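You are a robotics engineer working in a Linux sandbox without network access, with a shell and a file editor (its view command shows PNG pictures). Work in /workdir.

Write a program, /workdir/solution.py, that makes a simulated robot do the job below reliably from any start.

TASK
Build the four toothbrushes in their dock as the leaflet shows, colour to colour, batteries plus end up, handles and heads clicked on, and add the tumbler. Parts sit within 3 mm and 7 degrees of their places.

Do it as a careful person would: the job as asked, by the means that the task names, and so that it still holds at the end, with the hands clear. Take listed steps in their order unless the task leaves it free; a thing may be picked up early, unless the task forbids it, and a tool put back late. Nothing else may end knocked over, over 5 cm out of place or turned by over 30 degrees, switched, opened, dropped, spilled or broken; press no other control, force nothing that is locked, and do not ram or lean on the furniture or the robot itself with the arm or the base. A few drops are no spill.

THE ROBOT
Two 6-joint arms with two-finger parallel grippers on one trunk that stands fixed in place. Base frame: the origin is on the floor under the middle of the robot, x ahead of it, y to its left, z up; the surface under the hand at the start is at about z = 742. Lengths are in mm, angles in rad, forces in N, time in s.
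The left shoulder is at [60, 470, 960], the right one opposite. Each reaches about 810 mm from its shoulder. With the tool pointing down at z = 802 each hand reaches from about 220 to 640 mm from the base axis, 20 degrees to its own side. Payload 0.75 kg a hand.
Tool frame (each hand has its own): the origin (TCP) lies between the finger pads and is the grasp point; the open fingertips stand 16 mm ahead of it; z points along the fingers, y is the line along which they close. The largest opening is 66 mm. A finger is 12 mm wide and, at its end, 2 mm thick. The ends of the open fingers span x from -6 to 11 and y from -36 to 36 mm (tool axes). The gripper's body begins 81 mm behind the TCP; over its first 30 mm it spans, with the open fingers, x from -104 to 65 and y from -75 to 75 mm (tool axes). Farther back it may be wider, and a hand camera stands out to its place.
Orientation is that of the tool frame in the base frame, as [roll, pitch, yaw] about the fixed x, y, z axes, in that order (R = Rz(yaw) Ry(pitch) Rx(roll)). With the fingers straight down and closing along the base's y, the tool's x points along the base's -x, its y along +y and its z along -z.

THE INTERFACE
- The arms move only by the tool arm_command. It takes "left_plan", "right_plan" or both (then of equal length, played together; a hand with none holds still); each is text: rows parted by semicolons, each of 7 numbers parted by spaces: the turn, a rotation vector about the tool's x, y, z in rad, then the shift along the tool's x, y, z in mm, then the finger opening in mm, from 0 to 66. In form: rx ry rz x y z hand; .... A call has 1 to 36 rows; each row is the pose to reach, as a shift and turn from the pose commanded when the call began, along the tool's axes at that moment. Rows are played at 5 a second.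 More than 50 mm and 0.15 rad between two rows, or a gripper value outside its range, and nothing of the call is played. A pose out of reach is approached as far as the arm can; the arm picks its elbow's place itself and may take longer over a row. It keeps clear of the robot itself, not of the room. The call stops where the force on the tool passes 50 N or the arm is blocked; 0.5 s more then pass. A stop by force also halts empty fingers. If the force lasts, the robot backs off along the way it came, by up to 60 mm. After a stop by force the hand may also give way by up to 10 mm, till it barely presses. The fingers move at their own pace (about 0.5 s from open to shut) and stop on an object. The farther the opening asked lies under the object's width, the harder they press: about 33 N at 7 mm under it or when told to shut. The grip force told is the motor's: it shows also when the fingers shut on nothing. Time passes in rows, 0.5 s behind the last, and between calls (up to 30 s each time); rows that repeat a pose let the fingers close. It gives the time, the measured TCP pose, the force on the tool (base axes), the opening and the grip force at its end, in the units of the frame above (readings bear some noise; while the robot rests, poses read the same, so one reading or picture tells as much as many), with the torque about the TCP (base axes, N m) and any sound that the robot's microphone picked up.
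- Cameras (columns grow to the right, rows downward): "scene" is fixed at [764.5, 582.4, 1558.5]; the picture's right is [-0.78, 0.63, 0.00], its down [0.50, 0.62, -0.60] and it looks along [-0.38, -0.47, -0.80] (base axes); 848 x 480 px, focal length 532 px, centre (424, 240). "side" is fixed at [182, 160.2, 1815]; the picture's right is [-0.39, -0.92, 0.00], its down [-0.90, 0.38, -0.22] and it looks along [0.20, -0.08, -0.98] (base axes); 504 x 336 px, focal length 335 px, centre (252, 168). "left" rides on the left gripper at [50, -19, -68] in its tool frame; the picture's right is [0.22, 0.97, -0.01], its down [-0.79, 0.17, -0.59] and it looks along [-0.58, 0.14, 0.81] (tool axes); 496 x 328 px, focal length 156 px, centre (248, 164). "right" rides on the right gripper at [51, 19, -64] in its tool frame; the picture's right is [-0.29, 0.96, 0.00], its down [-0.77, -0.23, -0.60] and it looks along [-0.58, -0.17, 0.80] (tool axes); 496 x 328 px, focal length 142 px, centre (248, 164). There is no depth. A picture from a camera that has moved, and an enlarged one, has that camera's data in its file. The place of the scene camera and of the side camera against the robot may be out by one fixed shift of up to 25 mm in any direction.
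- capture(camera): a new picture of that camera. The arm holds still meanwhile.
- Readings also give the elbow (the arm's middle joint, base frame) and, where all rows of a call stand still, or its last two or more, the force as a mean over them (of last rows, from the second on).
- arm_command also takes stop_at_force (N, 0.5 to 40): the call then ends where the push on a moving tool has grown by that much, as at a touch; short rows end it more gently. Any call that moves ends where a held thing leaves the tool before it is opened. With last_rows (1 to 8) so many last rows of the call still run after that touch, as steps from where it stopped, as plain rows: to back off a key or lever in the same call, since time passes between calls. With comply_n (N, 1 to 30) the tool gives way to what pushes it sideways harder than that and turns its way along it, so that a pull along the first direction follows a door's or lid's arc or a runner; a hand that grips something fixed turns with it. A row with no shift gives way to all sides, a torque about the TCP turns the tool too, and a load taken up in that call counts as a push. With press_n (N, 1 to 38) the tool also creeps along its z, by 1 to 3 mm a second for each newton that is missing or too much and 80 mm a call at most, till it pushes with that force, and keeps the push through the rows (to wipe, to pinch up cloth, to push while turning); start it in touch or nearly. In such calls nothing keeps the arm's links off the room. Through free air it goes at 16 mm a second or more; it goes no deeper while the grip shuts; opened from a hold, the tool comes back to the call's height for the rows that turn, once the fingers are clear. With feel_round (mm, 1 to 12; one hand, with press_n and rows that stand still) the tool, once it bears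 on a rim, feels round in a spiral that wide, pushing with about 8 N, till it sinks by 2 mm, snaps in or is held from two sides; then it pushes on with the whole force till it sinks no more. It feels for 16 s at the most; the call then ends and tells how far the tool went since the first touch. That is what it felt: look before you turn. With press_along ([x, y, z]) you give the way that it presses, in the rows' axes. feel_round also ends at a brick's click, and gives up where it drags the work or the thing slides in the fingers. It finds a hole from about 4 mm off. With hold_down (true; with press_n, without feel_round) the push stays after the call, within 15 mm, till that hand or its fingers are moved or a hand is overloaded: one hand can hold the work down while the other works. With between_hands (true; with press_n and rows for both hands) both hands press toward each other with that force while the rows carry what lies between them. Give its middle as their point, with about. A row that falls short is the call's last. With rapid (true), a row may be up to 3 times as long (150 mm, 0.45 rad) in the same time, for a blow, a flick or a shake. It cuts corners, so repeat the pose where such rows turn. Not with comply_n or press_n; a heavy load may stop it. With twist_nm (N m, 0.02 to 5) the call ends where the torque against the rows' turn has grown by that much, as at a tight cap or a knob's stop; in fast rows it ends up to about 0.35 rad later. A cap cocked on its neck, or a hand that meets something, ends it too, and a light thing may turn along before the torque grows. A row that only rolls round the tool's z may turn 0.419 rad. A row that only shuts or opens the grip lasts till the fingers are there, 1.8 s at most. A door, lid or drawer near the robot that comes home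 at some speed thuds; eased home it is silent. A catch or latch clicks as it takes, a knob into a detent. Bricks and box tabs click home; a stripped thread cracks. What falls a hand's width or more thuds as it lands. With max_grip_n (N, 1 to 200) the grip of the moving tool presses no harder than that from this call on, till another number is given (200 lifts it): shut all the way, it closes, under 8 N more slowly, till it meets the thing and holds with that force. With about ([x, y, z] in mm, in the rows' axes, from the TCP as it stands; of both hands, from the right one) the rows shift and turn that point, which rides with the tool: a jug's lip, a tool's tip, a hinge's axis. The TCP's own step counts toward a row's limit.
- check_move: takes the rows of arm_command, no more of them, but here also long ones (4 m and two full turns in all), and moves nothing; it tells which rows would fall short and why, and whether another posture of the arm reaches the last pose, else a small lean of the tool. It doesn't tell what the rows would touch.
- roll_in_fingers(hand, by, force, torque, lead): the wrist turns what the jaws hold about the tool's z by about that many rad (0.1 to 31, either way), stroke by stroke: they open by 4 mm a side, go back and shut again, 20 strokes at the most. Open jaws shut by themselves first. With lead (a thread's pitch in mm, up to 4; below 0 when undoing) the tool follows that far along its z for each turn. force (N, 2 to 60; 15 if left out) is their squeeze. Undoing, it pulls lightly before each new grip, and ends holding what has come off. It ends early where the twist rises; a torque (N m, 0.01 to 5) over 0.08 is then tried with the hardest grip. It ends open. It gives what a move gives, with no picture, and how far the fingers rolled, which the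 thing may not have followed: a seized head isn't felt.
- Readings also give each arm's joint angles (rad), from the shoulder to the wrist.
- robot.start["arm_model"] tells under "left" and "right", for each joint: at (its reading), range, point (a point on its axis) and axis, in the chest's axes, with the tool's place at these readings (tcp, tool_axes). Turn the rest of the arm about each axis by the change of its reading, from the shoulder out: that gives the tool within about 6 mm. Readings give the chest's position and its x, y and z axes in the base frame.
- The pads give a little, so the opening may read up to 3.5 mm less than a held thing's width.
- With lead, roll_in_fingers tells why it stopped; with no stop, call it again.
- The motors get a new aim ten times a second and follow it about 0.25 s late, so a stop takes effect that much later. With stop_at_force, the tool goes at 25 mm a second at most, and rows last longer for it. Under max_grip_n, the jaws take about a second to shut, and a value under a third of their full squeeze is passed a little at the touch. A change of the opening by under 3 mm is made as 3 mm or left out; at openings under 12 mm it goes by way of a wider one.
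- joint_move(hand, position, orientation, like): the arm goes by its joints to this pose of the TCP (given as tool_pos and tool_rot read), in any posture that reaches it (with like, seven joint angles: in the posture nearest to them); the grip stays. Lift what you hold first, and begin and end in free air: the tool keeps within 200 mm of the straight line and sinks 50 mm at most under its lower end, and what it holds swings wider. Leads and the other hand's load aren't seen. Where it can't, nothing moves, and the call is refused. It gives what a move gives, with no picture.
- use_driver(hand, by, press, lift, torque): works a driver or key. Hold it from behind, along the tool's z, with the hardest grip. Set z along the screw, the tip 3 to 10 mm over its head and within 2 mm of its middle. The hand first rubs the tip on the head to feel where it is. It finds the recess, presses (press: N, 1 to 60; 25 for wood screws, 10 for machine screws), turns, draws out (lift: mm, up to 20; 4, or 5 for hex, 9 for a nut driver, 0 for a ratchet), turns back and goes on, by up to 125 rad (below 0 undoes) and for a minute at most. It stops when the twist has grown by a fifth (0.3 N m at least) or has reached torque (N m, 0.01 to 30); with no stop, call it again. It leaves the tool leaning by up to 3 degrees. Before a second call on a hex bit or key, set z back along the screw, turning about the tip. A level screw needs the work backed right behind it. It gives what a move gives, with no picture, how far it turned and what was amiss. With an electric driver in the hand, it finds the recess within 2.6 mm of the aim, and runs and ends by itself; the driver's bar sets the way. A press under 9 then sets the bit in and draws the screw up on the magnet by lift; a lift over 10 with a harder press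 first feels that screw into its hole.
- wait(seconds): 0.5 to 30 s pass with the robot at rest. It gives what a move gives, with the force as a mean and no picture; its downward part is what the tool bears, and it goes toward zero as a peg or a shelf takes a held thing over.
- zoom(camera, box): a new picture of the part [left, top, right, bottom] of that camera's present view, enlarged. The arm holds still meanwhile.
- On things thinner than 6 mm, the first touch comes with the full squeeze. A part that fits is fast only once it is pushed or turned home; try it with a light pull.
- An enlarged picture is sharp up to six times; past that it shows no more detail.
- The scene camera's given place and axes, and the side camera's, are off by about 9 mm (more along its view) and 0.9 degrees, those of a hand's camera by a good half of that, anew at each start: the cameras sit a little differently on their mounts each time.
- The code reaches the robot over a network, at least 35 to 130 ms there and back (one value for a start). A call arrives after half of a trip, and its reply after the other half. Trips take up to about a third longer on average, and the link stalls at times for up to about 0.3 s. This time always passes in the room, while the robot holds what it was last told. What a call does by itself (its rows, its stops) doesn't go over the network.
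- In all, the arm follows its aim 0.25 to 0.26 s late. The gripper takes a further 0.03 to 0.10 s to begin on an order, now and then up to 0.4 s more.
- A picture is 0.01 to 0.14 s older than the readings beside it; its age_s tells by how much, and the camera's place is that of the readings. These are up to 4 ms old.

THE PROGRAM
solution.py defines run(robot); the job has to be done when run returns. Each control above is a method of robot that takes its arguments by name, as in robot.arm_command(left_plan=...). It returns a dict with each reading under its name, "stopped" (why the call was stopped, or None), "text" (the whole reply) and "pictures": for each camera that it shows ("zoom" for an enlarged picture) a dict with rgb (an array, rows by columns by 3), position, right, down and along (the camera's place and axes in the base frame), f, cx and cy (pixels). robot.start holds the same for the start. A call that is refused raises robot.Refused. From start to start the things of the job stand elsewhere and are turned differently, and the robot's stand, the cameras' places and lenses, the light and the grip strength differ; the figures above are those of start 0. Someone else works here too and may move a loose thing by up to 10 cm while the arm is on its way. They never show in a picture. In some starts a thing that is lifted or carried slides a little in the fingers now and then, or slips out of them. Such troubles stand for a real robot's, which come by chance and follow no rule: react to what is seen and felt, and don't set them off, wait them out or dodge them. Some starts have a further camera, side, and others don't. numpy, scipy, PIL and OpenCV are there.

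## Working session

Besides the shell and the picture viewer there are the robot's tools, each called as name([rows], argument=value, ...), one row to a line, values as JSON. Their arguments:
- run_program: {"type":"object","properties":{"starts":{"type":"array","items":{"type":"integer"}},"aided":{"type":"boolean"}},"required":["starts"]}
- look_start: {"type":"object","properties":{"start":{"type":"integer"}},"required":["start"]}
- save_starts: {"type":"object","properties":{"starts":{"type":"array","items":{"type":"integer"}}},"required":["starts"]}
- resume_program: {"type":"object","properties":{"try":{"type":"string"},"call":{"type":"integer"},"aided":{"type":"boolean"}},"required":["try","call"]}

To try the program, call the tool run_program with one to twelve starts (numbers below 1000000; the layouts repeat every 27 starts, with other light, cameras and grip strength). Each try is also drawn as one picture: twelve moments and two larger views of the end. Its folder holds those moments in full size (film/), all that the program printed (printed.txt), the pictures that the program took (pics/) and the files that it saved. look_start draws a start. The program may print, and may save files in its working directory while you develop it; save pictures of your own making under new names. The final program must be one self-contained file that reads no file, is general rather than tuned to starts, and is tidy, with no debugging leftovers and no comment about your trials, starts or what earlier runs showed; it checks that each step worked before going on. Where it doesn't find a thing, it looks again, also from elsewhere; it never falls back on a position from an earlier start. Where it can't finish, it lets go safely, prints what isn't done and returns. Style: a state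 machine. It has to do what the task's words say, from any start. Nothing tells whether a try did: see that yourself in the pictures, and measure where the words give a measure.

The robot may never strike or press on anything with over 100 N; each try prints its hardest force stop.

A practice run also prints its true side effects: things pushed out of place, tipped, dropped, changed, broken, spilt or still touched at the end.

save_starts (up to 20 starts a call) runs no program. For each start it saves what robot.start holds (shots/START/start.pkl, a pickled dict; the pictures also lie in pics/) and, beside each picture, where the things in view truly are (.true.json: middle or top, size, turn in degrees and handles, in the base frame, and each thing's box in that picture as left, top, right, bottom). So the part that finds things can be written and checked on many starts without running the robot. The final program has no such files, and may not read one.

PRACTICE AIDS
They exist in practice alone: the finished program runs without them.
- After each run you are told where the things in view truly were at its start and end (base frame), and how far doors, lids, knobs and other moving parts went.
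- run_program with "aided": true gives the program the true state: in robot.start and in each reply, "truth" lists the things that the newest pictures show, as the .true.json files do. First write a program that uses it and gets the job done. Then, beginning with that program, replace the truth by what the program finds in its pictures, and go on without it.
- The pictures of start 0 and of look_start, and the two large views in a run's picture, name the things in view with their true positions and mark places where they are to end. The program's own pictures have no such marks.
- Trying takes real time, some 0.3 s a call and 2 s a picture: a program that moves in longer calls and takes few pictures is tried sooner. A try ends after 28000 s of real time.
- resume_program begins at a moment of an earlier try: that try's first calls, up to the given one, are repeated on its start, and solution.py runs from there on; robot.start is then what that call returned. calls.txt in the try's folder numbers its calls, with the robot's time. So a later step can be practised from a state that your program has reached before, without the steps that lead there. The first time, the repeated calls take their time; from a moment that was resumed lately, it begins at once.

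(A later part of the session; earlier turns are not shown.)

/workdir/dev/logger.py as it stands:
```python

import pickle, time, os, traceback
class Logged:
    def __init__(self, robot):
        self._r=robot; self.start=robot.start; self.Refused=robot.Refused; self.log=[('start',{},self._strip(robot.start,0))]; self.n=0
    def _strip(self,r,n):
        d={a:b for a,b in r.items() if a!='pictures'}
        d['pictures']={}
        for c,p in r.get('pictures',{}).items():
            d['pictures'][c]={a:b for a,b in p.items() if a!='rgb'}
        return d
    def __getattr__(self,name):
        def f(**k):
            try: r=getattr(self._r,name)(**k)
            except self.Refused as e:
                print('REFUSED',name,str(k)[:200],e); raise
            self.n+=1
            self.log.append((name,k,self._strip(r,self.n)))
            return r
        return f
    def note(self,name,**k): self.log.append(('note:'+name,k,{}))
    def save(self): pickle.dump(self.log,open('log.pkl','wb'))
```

```bash
cd /workdir && ls && wc -l src/*.py && awk 'length>110 && !/# DEV/ {print FILENAME":"FNR": "$0}' src/*.py && cat dev/build.py && cat dev/ed.py
```

```text
dev
pics
runs
shots
solution.py
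src
start0
tr.py
v
   162 src/a_kin.py
   356 src/b_vision.py
   162 src/c_parts.py
   189 src/d_arm.py
   319 src/e_room.py
   430 src/f_find.py
   148 src/g_plan.py
   240 src/h_skill.py
   227 src/i_job.py
  2233 total
src/b_vision.py:250:         self.either_way = (np.isin(self.before, PALE) & np.isin(self.after, PALE) & (self.before != self.after))
src/c_parts.py:122:         return (np.hypot(*shift[:2]) < 3 and shift[2] < (2.2 if heard else 0.8 if self.setbacks > 1 else -np.inf)
src/e_room.py:100:         return [part for part in self.parts if part.T is None and all(arm.held is not part for arm in self.arms)]
src/e_room.py:138:         own, spheres, half = part.spheres(T), self.spheres([part]), np.array(PLATE) * (0.5, 0.5, 1) * self.dock.scale
src/f_find.py:388:     tiles = np.array([(x, y, room.table) for x in 265 + TILE * np.arange(4) for y in TILE * np.arange(-3.5, 4)])
src/f_find.py:422:             if unfinished() and np.linalg.norm(checked - spot, axis=1).min() > 40 and room.to_things(spot[None]) > 0:
src/g_plan.py:94:     free = np.min([free[within] + 8, room.to_things(spots, part), KDTree(room.uneven).query(spots[:, :2])[0] - 30], 0)
src/g_plan.py:114:     turns = (part.T @ pose(axis_rot(2, spins)) @ inverse(np.array([grip.pose for grip in grips]))[:, None])[..., :3, :3]
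src/g_plan.py:143:     costs = np.array([reach_costs(room, arm, part, T, grips, SPINS)[0] + (T[2, 2] < 0.9) + room.random.random()
src/h_skill.py:28:     view, others = arm.look(part.spheres(tool @ arm.grip)[:, :3], part.bulk[:, 3].max() + 12), room.others(part)
src/h_skill.py:32:         grip = shifted(pads @ pose(axis_rot(1, swing)) @ inverse(pads) @ arm.grip, -slide * tool[2, :3] * (1, 0, 1))
src/h_skill.py:85:     around = foot + [(x, y, 0) for x in range(-40, 41, 2) for y in range(-40, 41, 2) if 12 < math.hypot(x, y) < 40]
src/h_skill.py:100:         shown &= view.shows(view.project(points)) & np.isinf(cast(view.eye, unit(points - view.eye), solids)[0])
src/i_job.py:72:         self.part = min((part for part in ready if part.kind == ready[0].kind), key=lambda part: part.setbacks // 2)
src/i_job.py:222:         undone = [str(part) for part in self.room.parts if not part.done] if self.room.parts else ["everything"]
src/i_job.py:223:         print("Not done: " + ", ".join(undone) if undone else "All four toothbrushes and the tumbler are in the dock.")
"""build.py [extra files...]: dev build (keeps trace lines, adds logger). build.py final: clean build."""
import sys,glob,re
final=sys.argv[1:]==['final']
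out=''
for f in sorted(glob.glob('/workdir/src/*.py')):
    for l in open(f):
        if l.rstrip().endswith('# DEV') and (final or l.startswith('from ')): continue
        out+=l
if not final:
    out+=open('/workdir/dev/logger.py').read()+open('/workdir/dev/hooks.py').read()
    for f in sys.argv[1:]: out+=open('/workdir/dev/'+f).read()
open('/workdir/solution.py','w').write(out)
compile(out,'solution.py','exec')
def sub(path,old,new,n=1):
    path='/workdir/src/'+path; s=open(path).read(); assert s.count(old)>=1,(path,old); assert n==0 or s.count(old)==1,('many',old); open(path,'w').write(s.replace(old,new))
def cut(path,a,b,new):
    path='/workdir/src/'+path; s=open(path).read(); i=s.index(a); j=s.index(b,i) if b else len(s); open(path,'w').write(s[:i]+new+s[j:])
```

```bash
cd /workdir && cat src/a_kin.py src/b_vision.py
```

```text
import math
import re
from collections import namedtuple
from contextlib import suppress

import cv2
import numpy as np
from scipy import ndimage
from scipy.optimize import least_squares
from scipy.spatial import ConvexHull, KDTree
from scipy.spatial.transform import Rotation

# ----------------------------------------------------------------------------
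# Geometry and arm kinematics (mm, rad; poses are 4 x 4 matrices)
# ----------------------------------------------------------------------------

UP = np.array([0.0, 0.0, 1.0])
JOINTS = [0, 1, 3, 4, 5, 6]  # the third of the seven readings is no joint


def unit(v):
    v = np.asarray(v, float)
    return v / np.maximum(np.linalg.norm(v, axis=-1, keepdims=True), 1e-12)


def wrap(angle):
    return (angle + np.pi) % (2 * np.pi) - np.pi


def exp_rot(v):
    return Rotation.from_rotvec(np.array(v, float)).as_matrix()


def log_rot(R):
    return Rotation.from_matrix(np.array(R)).as_rotvec()


def axis_rot(axis, angle):
    """Rotations about a coordinate axis (0, 1, 2), for an array of angles."""
    angle = np.asarray(angle, float)
    i, j = (axis + 1) % 3, (axis + 2) % 3
    R = np.zeros(angle.shape + (3, 3))
    R[..., axis, axis] = 1.0
    R[..., i, i] = R[..., j, j] = np.cos(angle)
    R[..., j, i] = np.sin(angle)
    R[..., i, j] = -R[..., j, i]
    return R


def pose(R=np.eye(3), p=np.zeros(3)):
    R, p = np.asarray(R, float), np.asarray(p, float)
    T = np.zeros(np.broadcast_shapes(R.shape[:-2], p.shape[:-1]) + (4, 4))
    T[..., :3, :3], T[..., :3, 3], T[..., 3, 3] = R, p, 1.0
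    return T


def inverse(T):
    Rt = np.swapaxes(T[..., :3, :3], -1, -2)
    return pose(Rt, -(Rt @ T[..., :3, 3:])[..., 0])


def apply(T, points):
    return np.asarray(points, float) @ np.swapaxes(T[..., :3, :3], -1, -2) + (
        T[..., None, :3, 3] if T.ndim > 2 else T[:3, 3])


def shifted(T, by):
    """The pose moved by a vector of the base frame."""
    return pose(T[..., :3, :3], T[..., :3, 3] + by)


def twist(v):
    """The pose given by a shift and a rotation vector."""
    return pose(exp_rot(v[3:]), v[:3])


def twist_between(A, B):
    D = inverse(A) @ B
    return np.concatenate([D[..., :3, 3], log_rot(D[..., :3, :3])], -1)


def between(A, B, t):
    turn = log_rot(A[:3, :3].T @ B[:3, :3])
    return pose(A[:3, :3] @ exp_rot(turn * t), A[:3, 3] + t * (B[:3, 3] - A[:3, 3]))


def heading_of(T):
    return math.atan2(T[1, 0], T[0, 0])


def gap_between(A, B):
    """Distance and angle between two poses."""
    return (float(np.linalg.norm(A[:3, 3] - B[:3, 3])),
            float(np.linalg.norm(log_rot(A[:3, :3].T @ B[:3, :3]))))


class Kinematics:
    """Waist, shoulder, elbow and a ball wrist, measured from the robot's arm model."""

    def __init__(self, model, chest):
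        points = np.array(model["point"])[JOINTS]
        at = np.array(model["at"])[JOINTS]
        self.low, self.high = np.array(model["range"])[JOINTS].T
        self.sign = float(np.sign(model["axis"][0][2]))
        self.shoulder = points[1] + np.round(chest)
        upper = points[2] - points[1]
        self.upper = float(np.linalg.norm(upper))
        self.crank = math.acos(upper[2] / self.upper) * np.sign(
            upper[:2] @ [math.cos(at[0]), self.sign * math.sin(at[0])]) - at[1]
        self.fore = float(np.linalg.norm(points[4] - points[2]))
        self.hand = float(np.linalg.norm(np.array(model["tcp"]) - points[4]))

    def frames(self, q):
        """Tool pose, joint axes and a point on each axis."""
        q, s = np.asarray(q, float), self.sign
        waist = axis_rot(2, s * q[..., 0])
        upper = waist @ axis_rot(1, q[..., 1] + self.crank)
        fore = waist @ axis_rot(1, q[..., 1] + q[..., 2])
        rolled = fore @ axis_rot(2, s * q[..., 3])
        tool = rolled @ axis_rot(1, q[..., 4]) @ axis_rot(2, s * q[..., 5])
        elbow = self.shoulder + self.upper * upper[..., 2]
        wrist = elbow + self.fore * fore[..., 2]
        shoulder = np.broadcast_to(self.shoulder, elbow.shape)
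        axes = np.stack([s * waist[..., 2], waist[..., 1], waist[..., 1], s * fore[..., 2],
                         rolled[..., 1], s * tool[..., 2]], -2)
        points = np.stack([shoulder, shoulder, elbow, wrist, wrist, wrist], -2)
        return pose(tool, wrist + self.hand * tool[..., 2]), axes, points

    def forward(self, q):
        return self.frames(q)[0]

    def jacobian(self, q):
        """Rows: shift of the TCP, then turn, both in base axes."""
        T, axes, points = self.frames(q)
        return np.vstack([np.cross(axes, T[:3, 3] - points).T, axes.T])

    def solve(self, T, flipped=False):
        """Joint angles for tool poses; NaN where the wrist is out of reach."""
        s = self.sign
        w = T[..., :3, 3] - self.hand * T[..., :3, 2] - self.shoulder
        heading = np.arctan2(w[..., 1], w[..., 0])
        bend = ((w ** 2).sum(-1) - self.upper ** 2 - self.fore ** 2) / (2 * self.upper * self.fore)
        elbow = np.arccos(np.where(np.abs(bend) <= 1, bend, np.nan))
        shoulder = np.arctan2(np.hypot(w[..., 0], w[..., 1]), w[..., 2]) - np.arctan2(
            self.fore * np.sin(elbow), self.upper + self.fore * np.cos(elbow))
        fore = axis_rot(2, heading) @ axis_rot(1, shoulder + elbow)
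        W = np.swapaxes(fore, -1, -2) @ T[..., :3, :3]
        f = -1.0 if flipped else 1.0
        return np.stack([s * heading, shoulder - self.crank, elbow + self.crank,
                         s * np.arctan2(f * W[..., 1, 2], f * W[..., 0, 2]),
                         f * np.arccos(np.clip(W[..., 2, 2], -1, 1)),
                         s * np.arctan2(f * W[..., 2, 1], -f * W[..., 2, 0])], -1)

    def slack(self, q):
        """How far the joints are from their limits (negative if out of range or reach)."""
        return np.nan_to_num(np.minimum(q - self.low, self.high - q), nan=-1.0).min(-1)


def read_pose(reply, side):
    return pose(Rotation.from_euler("xyz", reply[side + "_tool_rot"]).as_matrix(),
                reply[side + "_tool_pos"])
def trace(*a): pass  # DEV
from a_kin import *  # DEV


# ----------------------------------------------------------------------------
# Pictures, solids and fitting solids to the edges in pictures
# ----------------------------------------------------------------------------

ORANGE, GREEN, PURPLE, BLUE, TEAL, YELLOW, WHITE, BLACK, GREY, UNKNOWN, OWN = range(11)
PALE = (WHITE, GREY, UNKNOWN)
COLOUR_NAMES = ("orange", "green", "purple", "blue")
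HUES = np.radians([-48.0, -130.0, 54.0, 128.0, 186.0, -74.0])  # in the (ln R/G, ln B/G) plane


def colour_features(rgb):
    """ln R/G, ln B/G and ln of the brightness."""
    ln = np.log(rgb + 10.0)
    return ln[..., 0] - ln[..., 1], ln[..., 2] - ln[..., 1], ln.mean(-1)


def affinity(rgb, material):
    """The higher, the more a colour is like the material."""
    a, b, light = colour_features(rgb)
    hue = HUES[np.minimum(material, YELLOW)]
    c, s = np.cos(hue), np.sin(hue)
    tinted = a * c + b * s - 0.8 * np.abs(b * c - a * s)
    plain = 0.7 * light * ((material == WHITE) * 1.0 - (material == BLACK)) - np.hypot(a, b)
    return np.where(material <= YELLOW, tinted, np.where(material == UNKNOWN, 0.0, plain))


def white_balance(picture):
    """Channel gains that make the palest pixels of a picture neutral."""
    rgb = np.asarray(picture["rgb"], float).reshape(-1, 3)
    white = rgb[rgb.min(1) >= np.percentile(rgb.min(1), 99)].mean(0) + 1.0
    return np.clip(white[1] / white, 0.8, 1.25)


def camera_pose(picture):
    u, _, vt = np.linalg.svd(np.c_[picture["right"], picture["down"], picture["along"]])
    return pose(u @ vt, picture["position"])


class View:
    """A picture, the pose of its camera and the pixels that the fingers leave free."""

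    def __init__(self, picture, T=None, balance=(1.0, 1.0, 1.0)):
        self.rgb = cv2.GaussianBlur(np.asarray(picture["rgb"], np.float32), (0, 0), 0.7)
        self.rgb *= np.asarray(balance, np.float32)
        self.f = float(picture["f"])
        self.centre = np.array([picture["cx"], picture["cy"]]) - 0.5
        self.T = camera_pose(picture) if T is None else T
        self.free = np.zeros(self.rgb.shape[:2], np.uint8)
        self.free[3:-3, 3:-3] = 1

    @property
    def eye(self):
        return self.T[:3, 3]

    def depth(self, points):
        return (np.asarray(points) - self.eye) @ self.T[:3, 2]

    def project(self, points):
        c = (np.asarray(points) - self.eye) @ self.T[:3, :3]
        return self.centre + self.f * c[..., :2] / np.maximum(c[..., 2:], 1e-3)

    def rays(self, pixels):
        xy = (np.asarray(pixels, float) - self.centre) / self.f
        return unit(np.concatenate([xy, np.ones_like(xy[..., :1])], -1) @ self.T[:3, :3].T)

    def at_height(self, pixels, z):
        d = self.rays(pixels)
        return self.eye + d * ((z - self.eye[2]) / np.minimum(d[..., 2], -1e-3))[..., None]

    def colours(self, pixels):
        """Colours at pixels given as an array of rows by columns by 2."""
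        return cv2.remap(self.rgb, np.asarray(pixels, np.float32), None, cv2.INTER_LINEAR,
                         borderMode=cv2.BORDER_REPLICATE)

    def shows(self, pixels):
        rows, columns = self.free.shape
        u = np.clip(np.round(pixels[..., 0]), 0, columns - 1).astype(int)
        v = np.clip(np.round(pixels[..., 1]), 0, rows - 1).astype(int)
        return self.free[v, u] > 0

    def hide(self, points, margin):
        """Mark the convex hull of some points as not to be used."""
        points = points[self.depth(points) > 2.0]
        if len(points) > 2:
            hull = cv2.convexHull(np.clip(self.project(points), -2e4, 2e4).round().astype(np.int32))
            cv2.fillConvexPoly(self.free, hull, 0)
            cv2.polylines(self.free, [hull], True, 0, max(1, int(2 * margin)))


class Lathe:
    """A solid of revolution about z.

    Each row is a corner of the profile: radius, height, whether it shows as a line,
    and the material and shade of the face that leads on to the next corner.
    """

    def __init__(self, rows, scale):
        rows = np.array(rows, float)
        self.r, self.z = rows[:, 0] * scale, rows[:, 1] * scale
        self.sharp = rows[:, 2] > 0
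        self.material, self.shade = rows[:-1, 3].astype(int), rows[:-1, 4]
        self.dr, self.dz = np.diff(self.r), np.diff(self.z)
        self.length = np.hypot(self.dr, self.dz)
        self.nr, self.nz = self.dz / self.length, -self.dr / self.length
        self.offset = self.nr * self.r[:-1] + self.nz * self.z[:-1]
        self.middle = np.array([0, 0, (self.z.min() + self.z.max()) / 2])
        self.reach = float(np.hypot(self.r, self.z - self.middle[2]).max())

    def hit(self, eye, rays):
        """Distance along each ray to the solid, and the face met."""
        d = rays[:, None, :]
        k0, k1, n2 = self.offset - self.nz * eye[2], -self.nz * d[..., 2], self.nr ** 2
        flat = d[..., 0] ** 2 + d[..., 1] ** 2
        cross, out = eye[0] * d[..., 0] + eye[1] * d[..., 1], eye[0] ** 2 + eye[1] ** 2
        a, b, c = n2 * flat - k1 ** 2, n2 * cross - k0 * k1, n2 * out - k0 ** 2
        root = np.sqrt(np.maximum(b * b - a * c, 0))
        t = np.stack([-b - root, -b + root]) / np.where(np.abs(a) < 1e-12, 1e-12, a)
        r = np.sqrt(np.maximum(out + t * (2 * cross + t * flat), 0)) - self.r[:-1]
        z = eye[2] + t * d[..., 2] - self.z[:-1]
        along = (r * self.dr + z * self.dz) / self.length ** 2
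        on = (np.abs(r * self.nr + z * self.nz) < 1e-3) & (along >= 0) & (along <= 1) & (t > 1)
        t = np.where(on, t, np.inf).min(0)
        return t.min(1), t.argmin(1)

    def outline(self, eye, step):
        """Points on the lines that the solid shows from there, their directions and labels."""
        points, tangents, labels = [], [], []
        out, bearing = math.hypot(eye[0], eye[1]), math.atan2(eye[1], eye[0])
        for i in np.flatnonzero(self.r > 0.5):
            angle = np.linspace(0, 2 * np.pi, int(np.clip(6.3 * self.r[i] / step, 10, 48)), False)
            if not self.sharp[i]:
                faces = [max(i - 1, 0), min(i, len(self.dr) - 1)]
                facing = (self.nr[faces, None] * out * np.cos(angle - bearing)
                          + (self.nz[faces] * eye[2] - self.offset[faces])[:, None])
                angle = angle[facing[0] * facing[1] < 0]
            c, s = np.cos(angle), np.sin(angle)
            points.append(np.c_[self.r[i] * c, self.r[i] * s, np.full_like(c, self.z[i])])
            tangents.append(np.c_[-s, c, 0 * c])
            labels.append(np.full_like(c, i))
        for i in np.flatnonzero(self.length > step):
            grazing = (self.offset[i] - self.nz[i] * eye[2]) / (self.nr[i] * out + 1e-9)
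            if abs(grazing) < 1 and self.nr[i] > 0:
                count = int(min(self.length[i] / step, 14))
                u = (np.arange(count) + 0.5) / count
                r, z = self.r[i] + u * self.dr[i], self.z[i] + u * self.dz[i]
                for angle in (bearing - math.acos(grazing), bearing + math.acos(grazing)):
                    c, s = math.cos(angle), math.sin(angle)
                    points.append(np.c_[r * c, r * s, z])
                    tangents.append(np.tile(unit([self.dr[i] * c, self.dr[i] * s, self.dz[i]]),
                                            (count, 1)))
                    labels.append(i + u)
        return np.vstack(points), np.vstack(tangents), np.concatenate(labels)


class Convex:
    """The convex hull of some corners; only its edges above a given z are used as lines."""

    def __init__(self, corners, material, lowest):
        hull = ConvexHull(corners)
        self.planes = hull.equations
        self.material = np.full(len(self.planes), material)
        self.shade = np.zeros(len(self.planes))
        self.middle = corners.mean(0)
        self.reach = float(np.linalg.norm(corners - self.middle, axis=1).max())
        self.lines = []
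        for i, neighbours in enumerate(hull.neighbors):
            for k, j in enumerate(neighbours):
                ends = corners[np.delete(hull.simplices[i], k)]
                if i < j and ends[:, 2].mean() > lowest:
                    self.lines.append((i, j, *ends))

    def hit(self, eye, rays):
        closing = rays @ self.planes[:, :3].T + 1e-12
        t = -(self.planes @ np.r_[eye, 1]) / closing
        enter = np.where(closing < 0, t, -np.inf)
        near, far = enter.max(1), np.where(closing > 0, t, np.inf).min(1)
        return np.where((near < far) & (near > 1), near, np.inf), enter.argmax(1)

    def outline(self, eye, step):
        facing = self.planes @ np.r_[eye, 1]
        points, tangents = [np.zeros((0, 3))], [np.zeros((0, 3))]
        for i, j, a, b in self.lines:
            count = int(min(np.linalg.norm(b - a) / step, 30))
            if facing[i] * facing[j] < 0 and count:
                points.append(a + np.outer((np.arange(count) + 0.5) / count, b - a))
                tangents.append(np.tile(unit(b - a), (count, 1)))
        points = np.vstack(points)
        return points, np.vstack(tangents), np.zeros(len(points))


def placed(model, T):
    """A model is a list of (solid, pose, own colour); this gives it at another pose."""
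    return [(solid, T @ L, colour) for solid, L, colour in model]


def cast(eye, rays, model):
    """Distance, material, shade and index of the first solid along each ray."""
    distance, material = np.full(len(rays), np.inf), np.full(len(rays), UNKNOWN)
    shade, index = np.zeros(len(rays)), np.full(len(rays), -1)
    for k, (solid, T, colour) in enumerate(model):
        local_eye, local = (eye - T[:3, 3]) @ T[:3, :3], rays @ T[:3, :3]
        to_middle = solid.middle - local_eye
        near = np.flatnonzero(to_middle @ to_middle - (local @ to_middle) ** 2 < solid.reach ** 2)
        if len(near):
            t, face = solid.hit(local_eye, local[near])
            first = t < distance[near]
            near, face = near[first], face[first]
            distance[near], shade[near], index[near] = t[first], solid.shade[face], k
            material[near] = np.where(solid.material[face] == OWN, colour, solid.material[face])
    return distance, material, shade, index


class Edges:
    """The edge points of a model that one view can see, with what lies on either side."""

    def __init__(self, view, model, T, others=(), spacing=4.0):
        self.view = view
        solids = placed(model, T)
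        found = []
        for k, (solid, S, _) in enumerate(solids):
            eye = (view.eye - S[:3, 3]) @ S[:3, :3]
            step = spacing * max(view.depth(apply(S, solid.middle)), 30.0) / view.f
            points, tangents, labels = solid.outline(eye, step)
            found.append(np.c_[apply(S, points), tangents @ S[:3, :3].T, labels, 0 * labels + k])
        found = np.vstack(found)
        found = found[(view.depth(found[:, :3]) > 10) & view.shows(view.project(found[:, :3]))]
        points, owner = found[:, :3], found[:, 7].astype(int)
        pixels = view.project(points)
        normal = unit(view.project(points + 0.01 * found[:, 3:6]) - pixels) @ [[0, 1], [-1, 0]]
        probes = pixels + np.array([-2.2, -0.3, 0.3, 2.2])[:, None, None] * normal
        distance, material, shade, index = (a.reshape(4, -1) for a in cast(
            view.eye, view.rays(probes.reshape(-1, 2)), solids + list(others)))
        own = np.linalg.norm(points - view.eye, axis=1)
        slack = 1.0 + own / view.f
        seen = distance[1:3].max(0) > own - slack
        seen &= ~((distance < own - 4 * slack) & (index != owner)).any(0)
        steady = (material[0] == material[1]) & (material[2] == material[3])
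        crease = (shade[1] != shade[2]) & (shade[0] == shade[1]) & (shade[2] == shade[3])
        keep = seen & steady & ((material[1] != material[2]) | crease)
        self.points = apply(inverse(T), points[keep])
        self.pixels_per_mm = view.f / np.median(view.depth(points[keep])) if keep.any() else 1.0
        self.grain = float(np.clip(self.pixels_per_mm / 2.4, 1, 2.5))  # how exact the model is, in pixels
        self.normal, self.owner, self.label = normal[keep], owner[keep], found[keep, 6]
        self.before, self.after = material[1, keep, None], material[2, keep, None]
        self.brighter = np.sign(shade[2] - shade[1])[keep, None] * (self.before == self.after)
        # In the shade, a white thing may be darker than what lies behind it.
        self.either_way = (np.isin(self.before, PALE) & np.isin(self.after, PALE) & (self.before != self.after))

    def quality(self, before, after):
        """How well the colours on both sides suit each edge, from 0 to 1."""
        gain = (affinity(before, self.before) - affinity(after, self.before)
                + affinity(after, self.after) - affinity(before, self.after)
                + self.brighter * np.log((after.sum(-1) + 30) / (before.sum(-1) + 30)))
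        step = np.linalg.norm(after - before, axis=-1)
        gain = np.maximum(gain + 0.02, 0)
        return step / (step + 14.0) * np.maximum(gain / (gain + 0.12), 0.45 * self.either_way)

    def best_shift(self, T, reach):
        """The shift in the picture, up to `reach` pixels, that suits the edges best, and how well."""
        pixels = self.view.project(apply(T, self.points))[:, None]
        shift, step = np.zeros(2), max(reach / 7.0, 1.5)
        for count in (int(math.ceil(reach / step)), 2):
            span = np.arange(-count, count + 1) * step
            grid = shift + np.stack(np.meshgrid(span, span), -1).reshape(-1, 2)
            across = self.normal[:, None] * (1.5 + 0.6 * step)
            score = self.quality(self.view.colours(pixels + grid - across),
                                 self.view.colours(pixels + grid + across))
            score = np.where(self.view.shows(pixels + grid), score, 0.2).mean(0)
            shift = grid[np.argmax(score * (1 - 0.1 * (grid ** 2).sum(1) / reach ** 2))]
            step /= 2.5
        return shift, float(score.max())

    def match(self, T, reach, shift=0.0):
        """For each edge point the pixel of the picture's edge across it, and its quality."""
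        pixels = self.view.project(apply(T, self.points)) + shift
        t = np.arange(-2 * int(reach) - 6, 2 * int(reach) + 7) * 0.5
        line = pixels[:, None] + t[None, :, None] * self.normal[:, None]
        beside = (self.normal @ [[0, 1], [-1, 0]])[:, None]
        rgb = sum(self.view.colours(line + k * beside) for k in (-1, 0, 1)) / 3
        slope = np.linalg.norm(rgb[:, 6:-2] - rgb[:, 2:-6], axis=-1)
        quality = self.quality(rgb[:, :-8], rgb[:, 8:]) * slope / (slope + 4.0)
        quality *= self.view.shows(line[:, 4:-4])
        peak = (slope[:, 1:-1] >= slope[:, :-2]) & (slope[:, 1:-1] > slope[:, 2:])
        quality, t = quality[:, 1:-1] * peak, t[5:-5]
        best = np.argmax(quality * np.exp(-0.7 * (t / reach) ** 2), 1)
        rows = np.arange(len(best))
        left, top, right = (slope[rows, best + k] for k in range(3))
        fine = np.clip(0.25 * (right - left) / np.maximum(2 * top - left - right, 1e-6), -0.3, 0.3)
        return pixels + (t[best] + fine)[:, None] * self.normal, quality[rows, best]

    def residuals(self, T, targets):
        """Pixels from the model's edges to the targets, and their change with a twist of T."""
        view = self.view
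        M = inverse(view.T) @ T
        c = apply(M, self.points)
        xy = c[:, :2] / c[:, 2:]
        across = (np.c_[self.normal, -(self.normal * xy).sum(1)] * view.f / c[:, 2:]) @ M[:3, :3]
        return (((targets - view.centre - view.f * xy) * self.normal).sum(1),
                np.c_[across, np.cross(self.points, across)])


def spread(shift, turn, axes=np.eye(3), about=np.zeros(3)):
    """Information matrix of a pose that is known to so many mm and degrees.

    The figures hold along and about the given axes, at a point of the model.
    """
    sigma = np.r_[np.broadcast_to(shift, 3), np.radians(np.broadcast_to(turn, 3))]
    A = np.zeros((6, 6))
    A[:3, :3] = A[3:, 3:] = axes.T
    A[:3, 3:] = axes.T @ np.cross(about, np.eye(3))
    A /= sigma[:, None]
    return A.T @ A


class Fit:
    """The pose of a model, fitted to its edges in one or more views.

    `share` tells which part of the expected edges was found where the model puts them.
    """

    def __init__(self, views, model, guess, prior, others=(), search=6.0):
        self.T, self.information, self.share, self.count = guess, prior, 0.0, 0
        self.guess, self.prior = guess, prior
        self.edges, self.matches = [], []
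        for stage, (reach, width) in enumerate(((7, 3.0), (5, 1.5), (3, 0.8), (2, 0.5), (2, 0.5))):
            if stage in (0, 2):
                edges = [Edges(v, model, self.T, others, 4.0 if stage else 7.0) for v in views]
                self.edges = [e for e in edges if len(e.points) >= 6]
                if not self.edges:
                    return
            self.matches = []
            for e in self.edges:
                span = search * e.pixels_per_mm
                shift = e.best_shift(self.T, span)[0] if stage == 0 and span > 3 else 0.0
                self.matches.append(e.match(self.T, reach * e.grain, shift))
            for w in (30.0, 8.0, width, width) if stage == 0 else (2 * width, width, width):
                self.improve(w)
        good = np.concatenate(self.inliers())
        self.share, self.count = float(good.mean()), int(good.sum())

    def inliers(self):
        return [(np.abs(e.residuals(self.T, targets)[0]) < 1.2 * e.grain) & (quality > 0.1)
                for e, (targets, quality) in zip(self.edges, self.matches)]

    def improve(self, width):
        H, g = self.prior.copy(), self.prior @ twist_between(self.T, self.guess)
        for e, (targets, quality) in zip(self.edges, self.matches):
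            r, J = e.residuals(self.T, targets)
            w = quality / ((1 + (r / width / e.grain) ** 2 / 2) * min(width + 0.3, 2.5) * e.grain) ** 2
            H += J.T @ (w[:, None] * J)
            g += J.T @ (w * r)
        step = np.linalg.solve(H, g)
        self.T, self.information = self.T @ twist(step), H
```

```bash
cd /workdir && cat src/c_parts.py src/d_arm.py
```

```text
from b_vision import *  # DEV


# ----------------------------------------------------------------------------
# The shapes of the set, for a dock 300 mm long; its true size is measured
# ----------------------------------------------------------------------------

PROFILES = {
    "socket": [(18.3, 16, 1, OWN, 0), (18.55, 34.6, 0, OWN, 1), (17.8, 35.3, 0, OWN, 1),
               (15.4, 35.3, 0, OWN, 1), (14.2, 33.3, 1, OWN, -1), (14.5, 16, 1, OWN, 0)],
    "ring": [(28.0, 16, 0, WHITE, 0), (28.05, 26, 1, WHITE, 1), (23.6, 26, 1, WHITE, 0),
             (23.7, 16, 0, WHITE, 0)],
    "barrel": [(0, 0, 0, OWN, 0), (13.35, 0, 0, OWN, 0), (13.3, 36.7, 0, OWN, 0),
               (10.45, 36.7, 0, OWN, 0), (10.55, 44.0, 0, OWN, 0), (9.7, 45.0, 0, OWN, 0),
               (8.6, 45.0, 0, OWN, 0), (7.8, 43.9, 1, OWN, -1), (7.8, 8, 0, OWN, -1),
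               (0, 8, 0, OWN, 0)],
    "battery": [(0, 0, 0, GREY, 0), (7.15, 0, 1, BLACK, 0), (7.25, 36.5, 1, YELLOW, 0),
                (7.25, 50, 1, GREY, 0), (0, 51, 0, GREY, 0)],
    "handle": [(0, 36, 0, WHITE, -1), (11.65, 36, 0, WHITE, -1), (11.65, 0, 0, WHITE, 0),
               (13.53, 0, 0, WHITE, 0), (13.5, 35.2, 1, OWN, 0), (12.44, 61.9, 1, WHITE, 0),
               (11.24, 73.3, 0, WHITE, 0), (7.56, 80.7, 0, WHITE, 0), (3.05, 80.7, 0, GREY, 0),
               (3.05, 95.8, 0, GREY, 0), (1.15, 98.0, 0, GREY, 0), (0, 98.0, 0, GREY, 0)],
    "head": [(0, 0, 0, OWN, 0), (6.92, 0, 0, OWN, 0), (7.02, 19.5, 1, WHITE, 0),
             (4.2, 36.2, 0, WHITE, 0), (3.3, 62, 0, WHITE, 0), (0, 62, 0, WHITE, 0)],
    "brush": [(0, -4.5, 0, WHITE, 0), (4.3, -4.3, 0, WHITE, 0), (7, -2, 0, WHITE, 0),
              (7, 3, 0, WHITE, 0), (6.1, 3.2, 0, WHITE, 0), (6.15, 10.9, 0, WHITE, 0),
              (3.9, 10.9, 1, OWN, 0), (0, 10.9, 0, OWN, 0)],
    "tumbler": [(0, 0, 0, TEAL, 0), (21.45, 0, 0, TEAL, 0), (27.87, 78.4, 1, TEAL, 1),
                (25.75, 78.4, 1, TEAL, -1), (19.6, 3, 0, TEAL, -1), (0, 3, 0, TEAL, 0)],
}
PLATE = (299.3, 86.6, 16.0)
PLATE_GREY = np.array([0.957, 1.0, 1.033])
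BEVEL = 1.5
SEATS = (-114.0, -60.0, -6.0, 48.0, 111.2)  # along the dock: four sockets, then the ring
BRUSH_HEIGHT = 66.7
# Sections of a finger in the tool's frame: z, x from and to, y from and to beyond the opening.
FINGER = [(16.0, -1.15, 8.7, 0.0, 1.62), (-15.0, -12.25, 14.9, 3.08, 15.25),
          (-45.0, -24.0, 26.0, 3.0, 23.0), (-62.0, -24.0, 27.0, 3.0, 23.0)]
PAD_MIDDLE = 3.0  # the fingers' middle line, along the tool's x


def part_model(kind, colour, scale):
    """A part stands on z = 0; the bristles of a head point along -y."""
    model = [(Lathe(PROFILES[kind], scale), np.eye(4), colour)]
    if kind == "head":
        model.append((Lathe(PROFILES["brush"], scale),
                      pose(axis_rot(0, np.pi / 2), [0, 0, BRUSH_HEIGHT * scale]), colour))
    return model


def dock_model(colours, scale):
    """The dock stands on z = 0; its x points to the ring and its -y to the front."""
    model = [(Lathe(PROFILES["socket" if i < 4 else "ring"], scale),
              pose(p=[x * scale, 0, 0]), colours[i] if i < 4 else WHITE)
             for i, x in enumerate(SEATS)]
    corners = [(x * (PLATE[0] / 2 - inset), y * (PLATE[1] / 2 - inset), z)
               for x in (-1, 1) for y in (-1, 1)
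               for inset, z in ((0, 0), (0, PLATE[2] - BEVEL), (BEVEL, PLATE[2]))]
    return model + [(Convex(np.array(corners) * scale, GREY, 10.0), np.eye(4), GREY)]


def finger_corners(opening, sign, sections=FINGER):
    return np.array([(x, sign * (opening / 2 + y), z) for z, back, front, inner, outer in sections
                     for x in (back, front) for y in (inner, outer)])


def fingertips_model(opening):
    return [(Convex(finger_corners(opening, sign, FINGER[:2]), BLACK, -5.0), np.eye(4), BLACK)
            for sign in (-1, 1)]


# Per kind: the height of its most telling patch of colour, how it lies (height of that point
# and tilt in degrees) and spheres along its axis (height, radius) that stand for its bulk.
MARK = {"barrel": 24.0, "battery": 20.0, "handle": 49.0, "head": 10.0, "tumbler": 42.0}
LYING = {"barrel": (13.4, 90), "battery": (7.2, 90), "handle": (12.6, 92.5), "head": (7.0, 90),
         "tumbler": (24.6, 85.3)}
BULK = {"barrel": [(12, 14), (26, 15), (36, 13.5)],
        "battery": [(8, 8), (20, 8), (32, 8), (45, 9)],
        "handle": [(10, 15), (24, 14.5), (40, 14), (56, 13.5), (70, 12.5), (87, 5), (95, 4.5)],
        "head": [(6, 8.5), (17, 8), (29, 6.5), (40, 5), (49, 5), (58, 5), (66, 11.5)],
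        "tumbler": [(20, 25), (40, 26.5), (62, 31)]}
RACK_TOP = 12.5
# Per kind, in the leaflet's order: the height of its foot in the dock, and how deep it goes in.
HOMES = {"barrel": (16.7, 18.8), "battery": (24.7, 37.0), "handle": (53.8, 8.0),
         "head": (134.8, 17.0), "tumbler": (16.0, 10.0)}
HOSTS = {"battery": "barrel", "handle": "barrel", "head": "handle"}
CLICKING = {"handle": 1.5, "head": 6.5}  # how far above their places they rest before the click


class Part:
    """One part of the set and what is known of it."""

    def __init__(self, kind, colour, scale, seat):
        self.kind, self.colour, self.scale, self.seat = kind, colour, scale, seat
        self.model = part_model(kind, colour, scale)
        self.mark = np.array([0, 0, MARK[kind] * scale])
        self.bulk = np.array([(0, 0, z, r) for z, r in BULK[kind]]) * scale
        self.home = pose(p=np.array([SEATS[seat], 0, HOMES[kind][0]]) * scale)
        self.depth = HOMES[kind][1] * scale
        self.T = None  # its pose, while that is known and it is not in a hand
        self.last_seen = None
        self.in_dock = self.clicked = self.done = False
        self.setbacks = 0
        self.failed_turns = []  # how the tool was turned in grips that did not work

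    def __str__(self):
        return f"{COLOUR_NAMES[self.colour]} {self.kind}" if self.colour <= BLUE else self.kind

    def spheres(self, T):
        return np.c_[apply(T, self.bulk[:, :3]), self.bulk[:, 3]]

    def middle(self):
        return apply(self.T, self.bulk[:, :3].mean(0))

    def away_from(self, spot):
        return np.inf if self.last_seen is None else np.linalg.norm(self.last_seen - spot)

    def sits(self, offset):
        """Whether the part is home, given its pose as seen from its place."""
        shift, turn = offset[:3, 3], log_rot(offset[:3, :3])
        heard = self.clicked or self.kind not in CLICKING
        return (np.hypot(*shift[:2]) < 3 and shift[2] < (2.2 if heard else 0.8 if self.setbacks > 1 else -np.inf)
                and np.linalg.norm(turn if self.kind == "head" else offset[:2, 2]) < math.radians(5))

    def resting(self, lying, heading, floor, roll=0.0):
        """Its pose on a floor of that height, with the mark above the origin."""
        if not lying:
            return pose(axis_rot(2, heading), [0, 0, floor])
        height, tilt = LYING[self.kind]
        R = axis_rot(2, heading) @ axis_rot(1, math.radians(tilt)) @ axis_rot(2, roll)
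        return pose(R, UP * (floor + height * self.scale) - R @ self.mark)


class Dock:
    def __init__(self, colours, scale, T):
        self.colours, self.scale, self.T = colours, scale, T
        self.model = dock_model(colours, scale)

    def parts(self):
        """The parts that belong in it, in the order of building."""
        own = {"battery": BLACK, "tumbler": TEAL}
        return [Part(kind, own.get(kind) or self.colours[seat], self.scale, seat)
                for kind in HOMES for seat in ((4,) if kind == "tumbler" else (3, 2, 1, 0))]

    def reversed(self):
        """The dock that has the same sockets, but its ring at their other end."""
        middle = (SEATS[0] + SEATS[3]) / 2 * self.scale
        return Dock(self.colours[::-1], self.scale, self.T @ pose(axis_rot(2, np.pi), (2 * middle, 0, 0)))

    def corners(self):
        return apply(self.T, box_corners((-150, -44, 0), (150, 44, 25)) * self.scale)


def box_corners(low, high):
    return np.array([(x, y, z) for x in (low[0], high[0]) for y in (low[1], high[1])
                     for z in (low[2], high[2])], float)


def box_distance(points, low, high):
    """Signed distance of points from a box."""
    out = np.maximum(np.asarray(low) - points, points - np.asarray(high))
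    return np.sqrt((np.maximum(out, 0) ** 2).sum(-1)) + np.minimum(out.max(-1), 0)
from c_parts import *  # DEV


# ----------------------------------------------------------------------------
# One arm: its true geometry, its soft joints and its camera
# ----------------------------------------------------------------------------

# A joint comes to rest off its aim by its sag (rad per N m of gravity), and short of that by
# its friction (rad, and rad per N m). What this leaves out is learnt from move to move.
SAG = np.array([0.0, 2.3, 2.5, 10.0, 8.0, 8.0]) * 1e-3
FRICTION = np.array([2.8, 3.5, 4.5, 4.0, 3.8, 3.5]) * 1e-3
LOAD_FRICTION = np.array([0.0, 1.4, 1.3, 4.0, 2.0, 15.0]) * 1e-3
STIFFNESS = np.array([150.0, 270.0, 280.0, 80.0, 95.0, 38.0])  # N m per rad
HARDEST_PUSH = 36.0  # N
EMPTY = 2.5  # fingers that are shut closer than this hold nothing


class Setback(Exception):
    """A step did not go as planned."""


class Arm:
    def __init__(self, robot, side):
        self.robot, self.side = robot, side
        self.kin = Kinematics(robot.start["arm_model"][side], robot.start["chest position"])
        self.set_errors(np.zeros(18))
        self.clicks = 0
        self.read(robot.start)
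        self.aim, self.in_step = self.q.copy(), False
        self.moves = 0  # since the commanded pose was last made known; each adds a little error
        self.opening = 66.0
        self.learnt = np.zeros((2, 6))
        self.held, self.grip = None, None  # the part in the fingers and its pose in the tool
        self.lens = robot.start["pictures"][side]
        self.balance = white_balance(self.lens)
        self.mount = self.find_mount(inverse(read_pose(robot.start, side)) @ camera_pose(self.lens))

    def find_mount(self, told):
        """Where the camera really sits, from how it sees the fingertips."""
        fits = [Fit([View(self.lens, told)], fingertips_model(self.gap), pose(p=told[:3, 2] * d),
                    spread((4, 4, 8), 0.35, told[:3, :3], told[:3, 3]), search=8) for d in (-8, 0, 8)]
        return inverse(max(fits, key=lambda fit: fit.share).T) @ told

    def set_errors(self, errors):
        self.offsets, self.base, self.tip = errors[:6], twist(errors[6:12]), twist(errors[12:])

    def tool_at(self, q):
        """The true pose of the tool at these joint readings."""
        return self.base @ self.kin.forward(q + self.offsets) @ self.tip

    def joints_for(self, T):
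        return self.kin.solve(inverse(self.base) @ T @ inverse(self.tip)) - self.offsets

    @property
    def tool(self):
        return self.tool_at(self.q)

    def read(self, reply):
        """Take in a reply; the joint readings are sharpened by the reading of the tool's pose."""
        q, T = np.array(reply[self.side + "_joint angles"])[JOINTS], read_pose(reply, self.side)
        F, noise = self.kin.forward(q), np.array([0.15, 0.15, 0.15, 1e-3, 1e-3, 1e-3])
        J = self.kin.jacobian(q) / noise[:, None]
        miss = np.r_[T[:3, 3] - F[:3, 3], log_rot(T[:3, :3] @ F[:3, :3].T)] / noise
        self.q = q + np.linalg.solve(J.T @ J + np.eye(6) / 8e-4 ** 2, J.T @ miss)
        self.gap = float(reply[self.side + "_finger_gap"])
        self.force = np.array(reply[self.side + "_ft_force"])

    def call(self, control, **arguments):
        """One call to the robot; the clicks that it heard are counted."""
        try:
            reply = getattr(self.robot, control)(**arguments)
        except self.robot.Refused as refusal:
            raise Setback(f"{control} was refused: {refusal}") from refusal
        self.clicks += len(re.findall(r"heard.*(?:snap|click)", reply["text"]))
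        return reply

    def gravity(self, q):
        """The torque of the arm's own weight on each joint, in N m."""
        T, axes, points = self.kin.frames(q)
        links = ((0.8, 0.33 * points[1] + 0.67 * points[2], 2),
                 (0.85, 0.37 * points[2] + 0.63 * points[3], 3), (0.75, apply(T, [-20, 0, -110]), 6))
        return sum((np.cross(centre - points, -9.81e-3 * mass * UP) * axes).sum(1) * (np.arange(6) < n)
                   for mass, centre, n in links)

    def lag(self, q, way):
        """Reading less aim, for joints that have come there in the given directions."""
        load = self.gravity(q)
        return (SAG * load - way * (FRICTION + LOAD_FRICTION * np.abs(load))
                + self.learnt[(way > 0) * 1, range(6)])

    def neutral(self):
        """The aim at which the joints would rest where they are, pushing on nothing."""
        return self.q - SAG * self.gravity(self.q) - self.learnt.mean(0)

    def give(self, q):
        """How far the aims must lie beyond a posture for each newton of a push straight down."""
        T, axes, points = self.kin.frames(q + self.offsets)
        lever = (T @ (PAD_MIDDLE, 0, 8, 1))[..., None, :3] - points
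        return -1e-3 * np.cross(axes, lever)[..., 2] / STIFFNESS

    def play(self, aims, **options):
        """Send joint aims as rows; steps too long for one row are divided."""
        self.get_in_step()
        rows = [self.aim]
        for aim in aims:
            distance, angle = gap_between(self.kin.forward(rows[-1]), self.kin.forward(aim))
            rows += list(np.linspace(rows[-1], aim, int(max(distance / 47, angle / 0.142)) + 2)[1:])
        for first in range(1, len(rows), 36):
            chunk = np.array(rows[first:first + 36])
            steps = twist_between(self.kin.forward(self.aim), self.kin.forward(chunk))
            plan = "; ".join("%.6f %.6f %.6f %.3f %.3f %.3f %.1f" % (*s[3:], *s[:3], self.opening)
                             for s in steps)
            reply = self.call("arm_command", **{self.side + "_plan": plan}, **options)
            self.read(reply)
            self.aim, self.moves = chunk[-1], self.moves + 1
            if reply["stopped"] or "out of reach" in reply["text"]:
                self.aim, self.in_step = self.neutral(), False
                raise Setback(f"the {self.side} arm stopped: {reply['stopped'] or 'out of reach'}")

    def get_in_step(self):
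        """Rows count from the commanded pose; this makes that pose known, where the robot allows."""
        if not self.in_step:
            T = self.kin.forward(self.aim)
            with suppress(Setback):
                reply = self.call("joint_move", hand=self.side, position=T[:3, 3].tolist(),
                                  orientation=Rotation.from_matrix(T[:3, :3]).as_euler("xyz").tolist(),
                                  like=np.insert(self.aim, 2, 0).tolist())
                self.read(reply)
                self.in_step, self.moves = not reply["stopped"], 0

    def follow(self, path, free=True):
        """Bring the joints along a path. In free air, learn how far they lag."""
        start, last, aim, aims = self.q, self.q, self.aim, []
        way = np.zeros(6)
        if np.abs(path[-1] - start).max() > 0.3:
            self.learnt *= 0.7
        for q in path:
            moving = np.abs(q - last) > 7e-4
            way, last = np.where(moving, np.sign(q - last), way), np.where(moving, q, last)
            aim = np.where(way != 0, q - self.lag(q, way), aim)
            aims.append(aim)
        self.play(aims + [aim])
        distance, angle = gap_between(self.tool, self.tool_at(path[-1]))
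        if free and (distance > 15 or angle > 0.06):
            self.aim, self.in_step = self.neutral(), False
            raise Setback(f"the {self.side} arm did not get where it was sent")
        if free:
            miss = np.clip(self.q - path[-1], -0.008, 0.008)
            rows = (way > 0) * 1, range(6)
            self.learnt[rows] = np.clip(self.learnt[rows] + 0.25 * miss * (way != 0), -0.015, 0.015)

    def glide(self, T, pace=8.0, free=True):
        """Move the tool along a straight line, slowing down toward its end."""
        start = self.tool
        distance, angle = gap_between(start, T)
        count = int(max(distance / pace, angle / 0.05)) + (2 if distance > 3 else 1)
        shares = np.sin(np.pi / 2 * np.arange(1, count + 1) / count)
        path = self.joints_for(np.array([between(start, T, share) for share in shares]))
        if self.kin.slack(path).min() < 0 or np.abs(np.diff(np.vstack([self.q, path]), axis=0)).max() > 0.6:
            raise Setback(f"the {self.side} arm cannot reach there")
        self.follow(path, free)

    def set_fingers(self, opening, force=200):
        self.opening = float(np.clip(opening, 0, 66))
        self.play([self.aim] * 2, max_grip_n=force)

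    def look(self, points=None, margin=10.0):
        """A view from the hand, enlarged to the given points and so many mm around them."""
        tool = self.tool
        whole = View(self.lens, tool @ self.mount)
        size = np.array(whole.free.shape[::-1])
        share = 1.0
        if points is not None:
            pixels = whole.project(points)
            pad = (margin * whole.f / np.maximum(whole.depth(points), 20.0))[:, None]
            low, high = np.clip((pixels - pad).min(0), 0, size), np.clip((pixels + pad).max(0), 0, size)
            share = max(((high - low) / size).max(), 1 / 6)
        if share > 0.92:
            picture = self.call("capture", camera=self.side)["pictures"][self.side]
        else:
            corner = np.clip((low + high - share * size) / 2, 0, size * (1 - share))
            box = np.r_[corner, corner + share * size].round().astype(int).tolist()
            picture = self.call("zoom", camera=self.side, box=box)["pictures"]["zoom"]
        view = View(picture, whole.T, self.balance)
        for sign in (-1, 1):
            for first in (0, 1):
                view.hide(apply(tool, finger_corners(self.gap, sign, FINGER[first:2 + 2 * first])),
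                          1.5 + view.f / 120)
        return view
```

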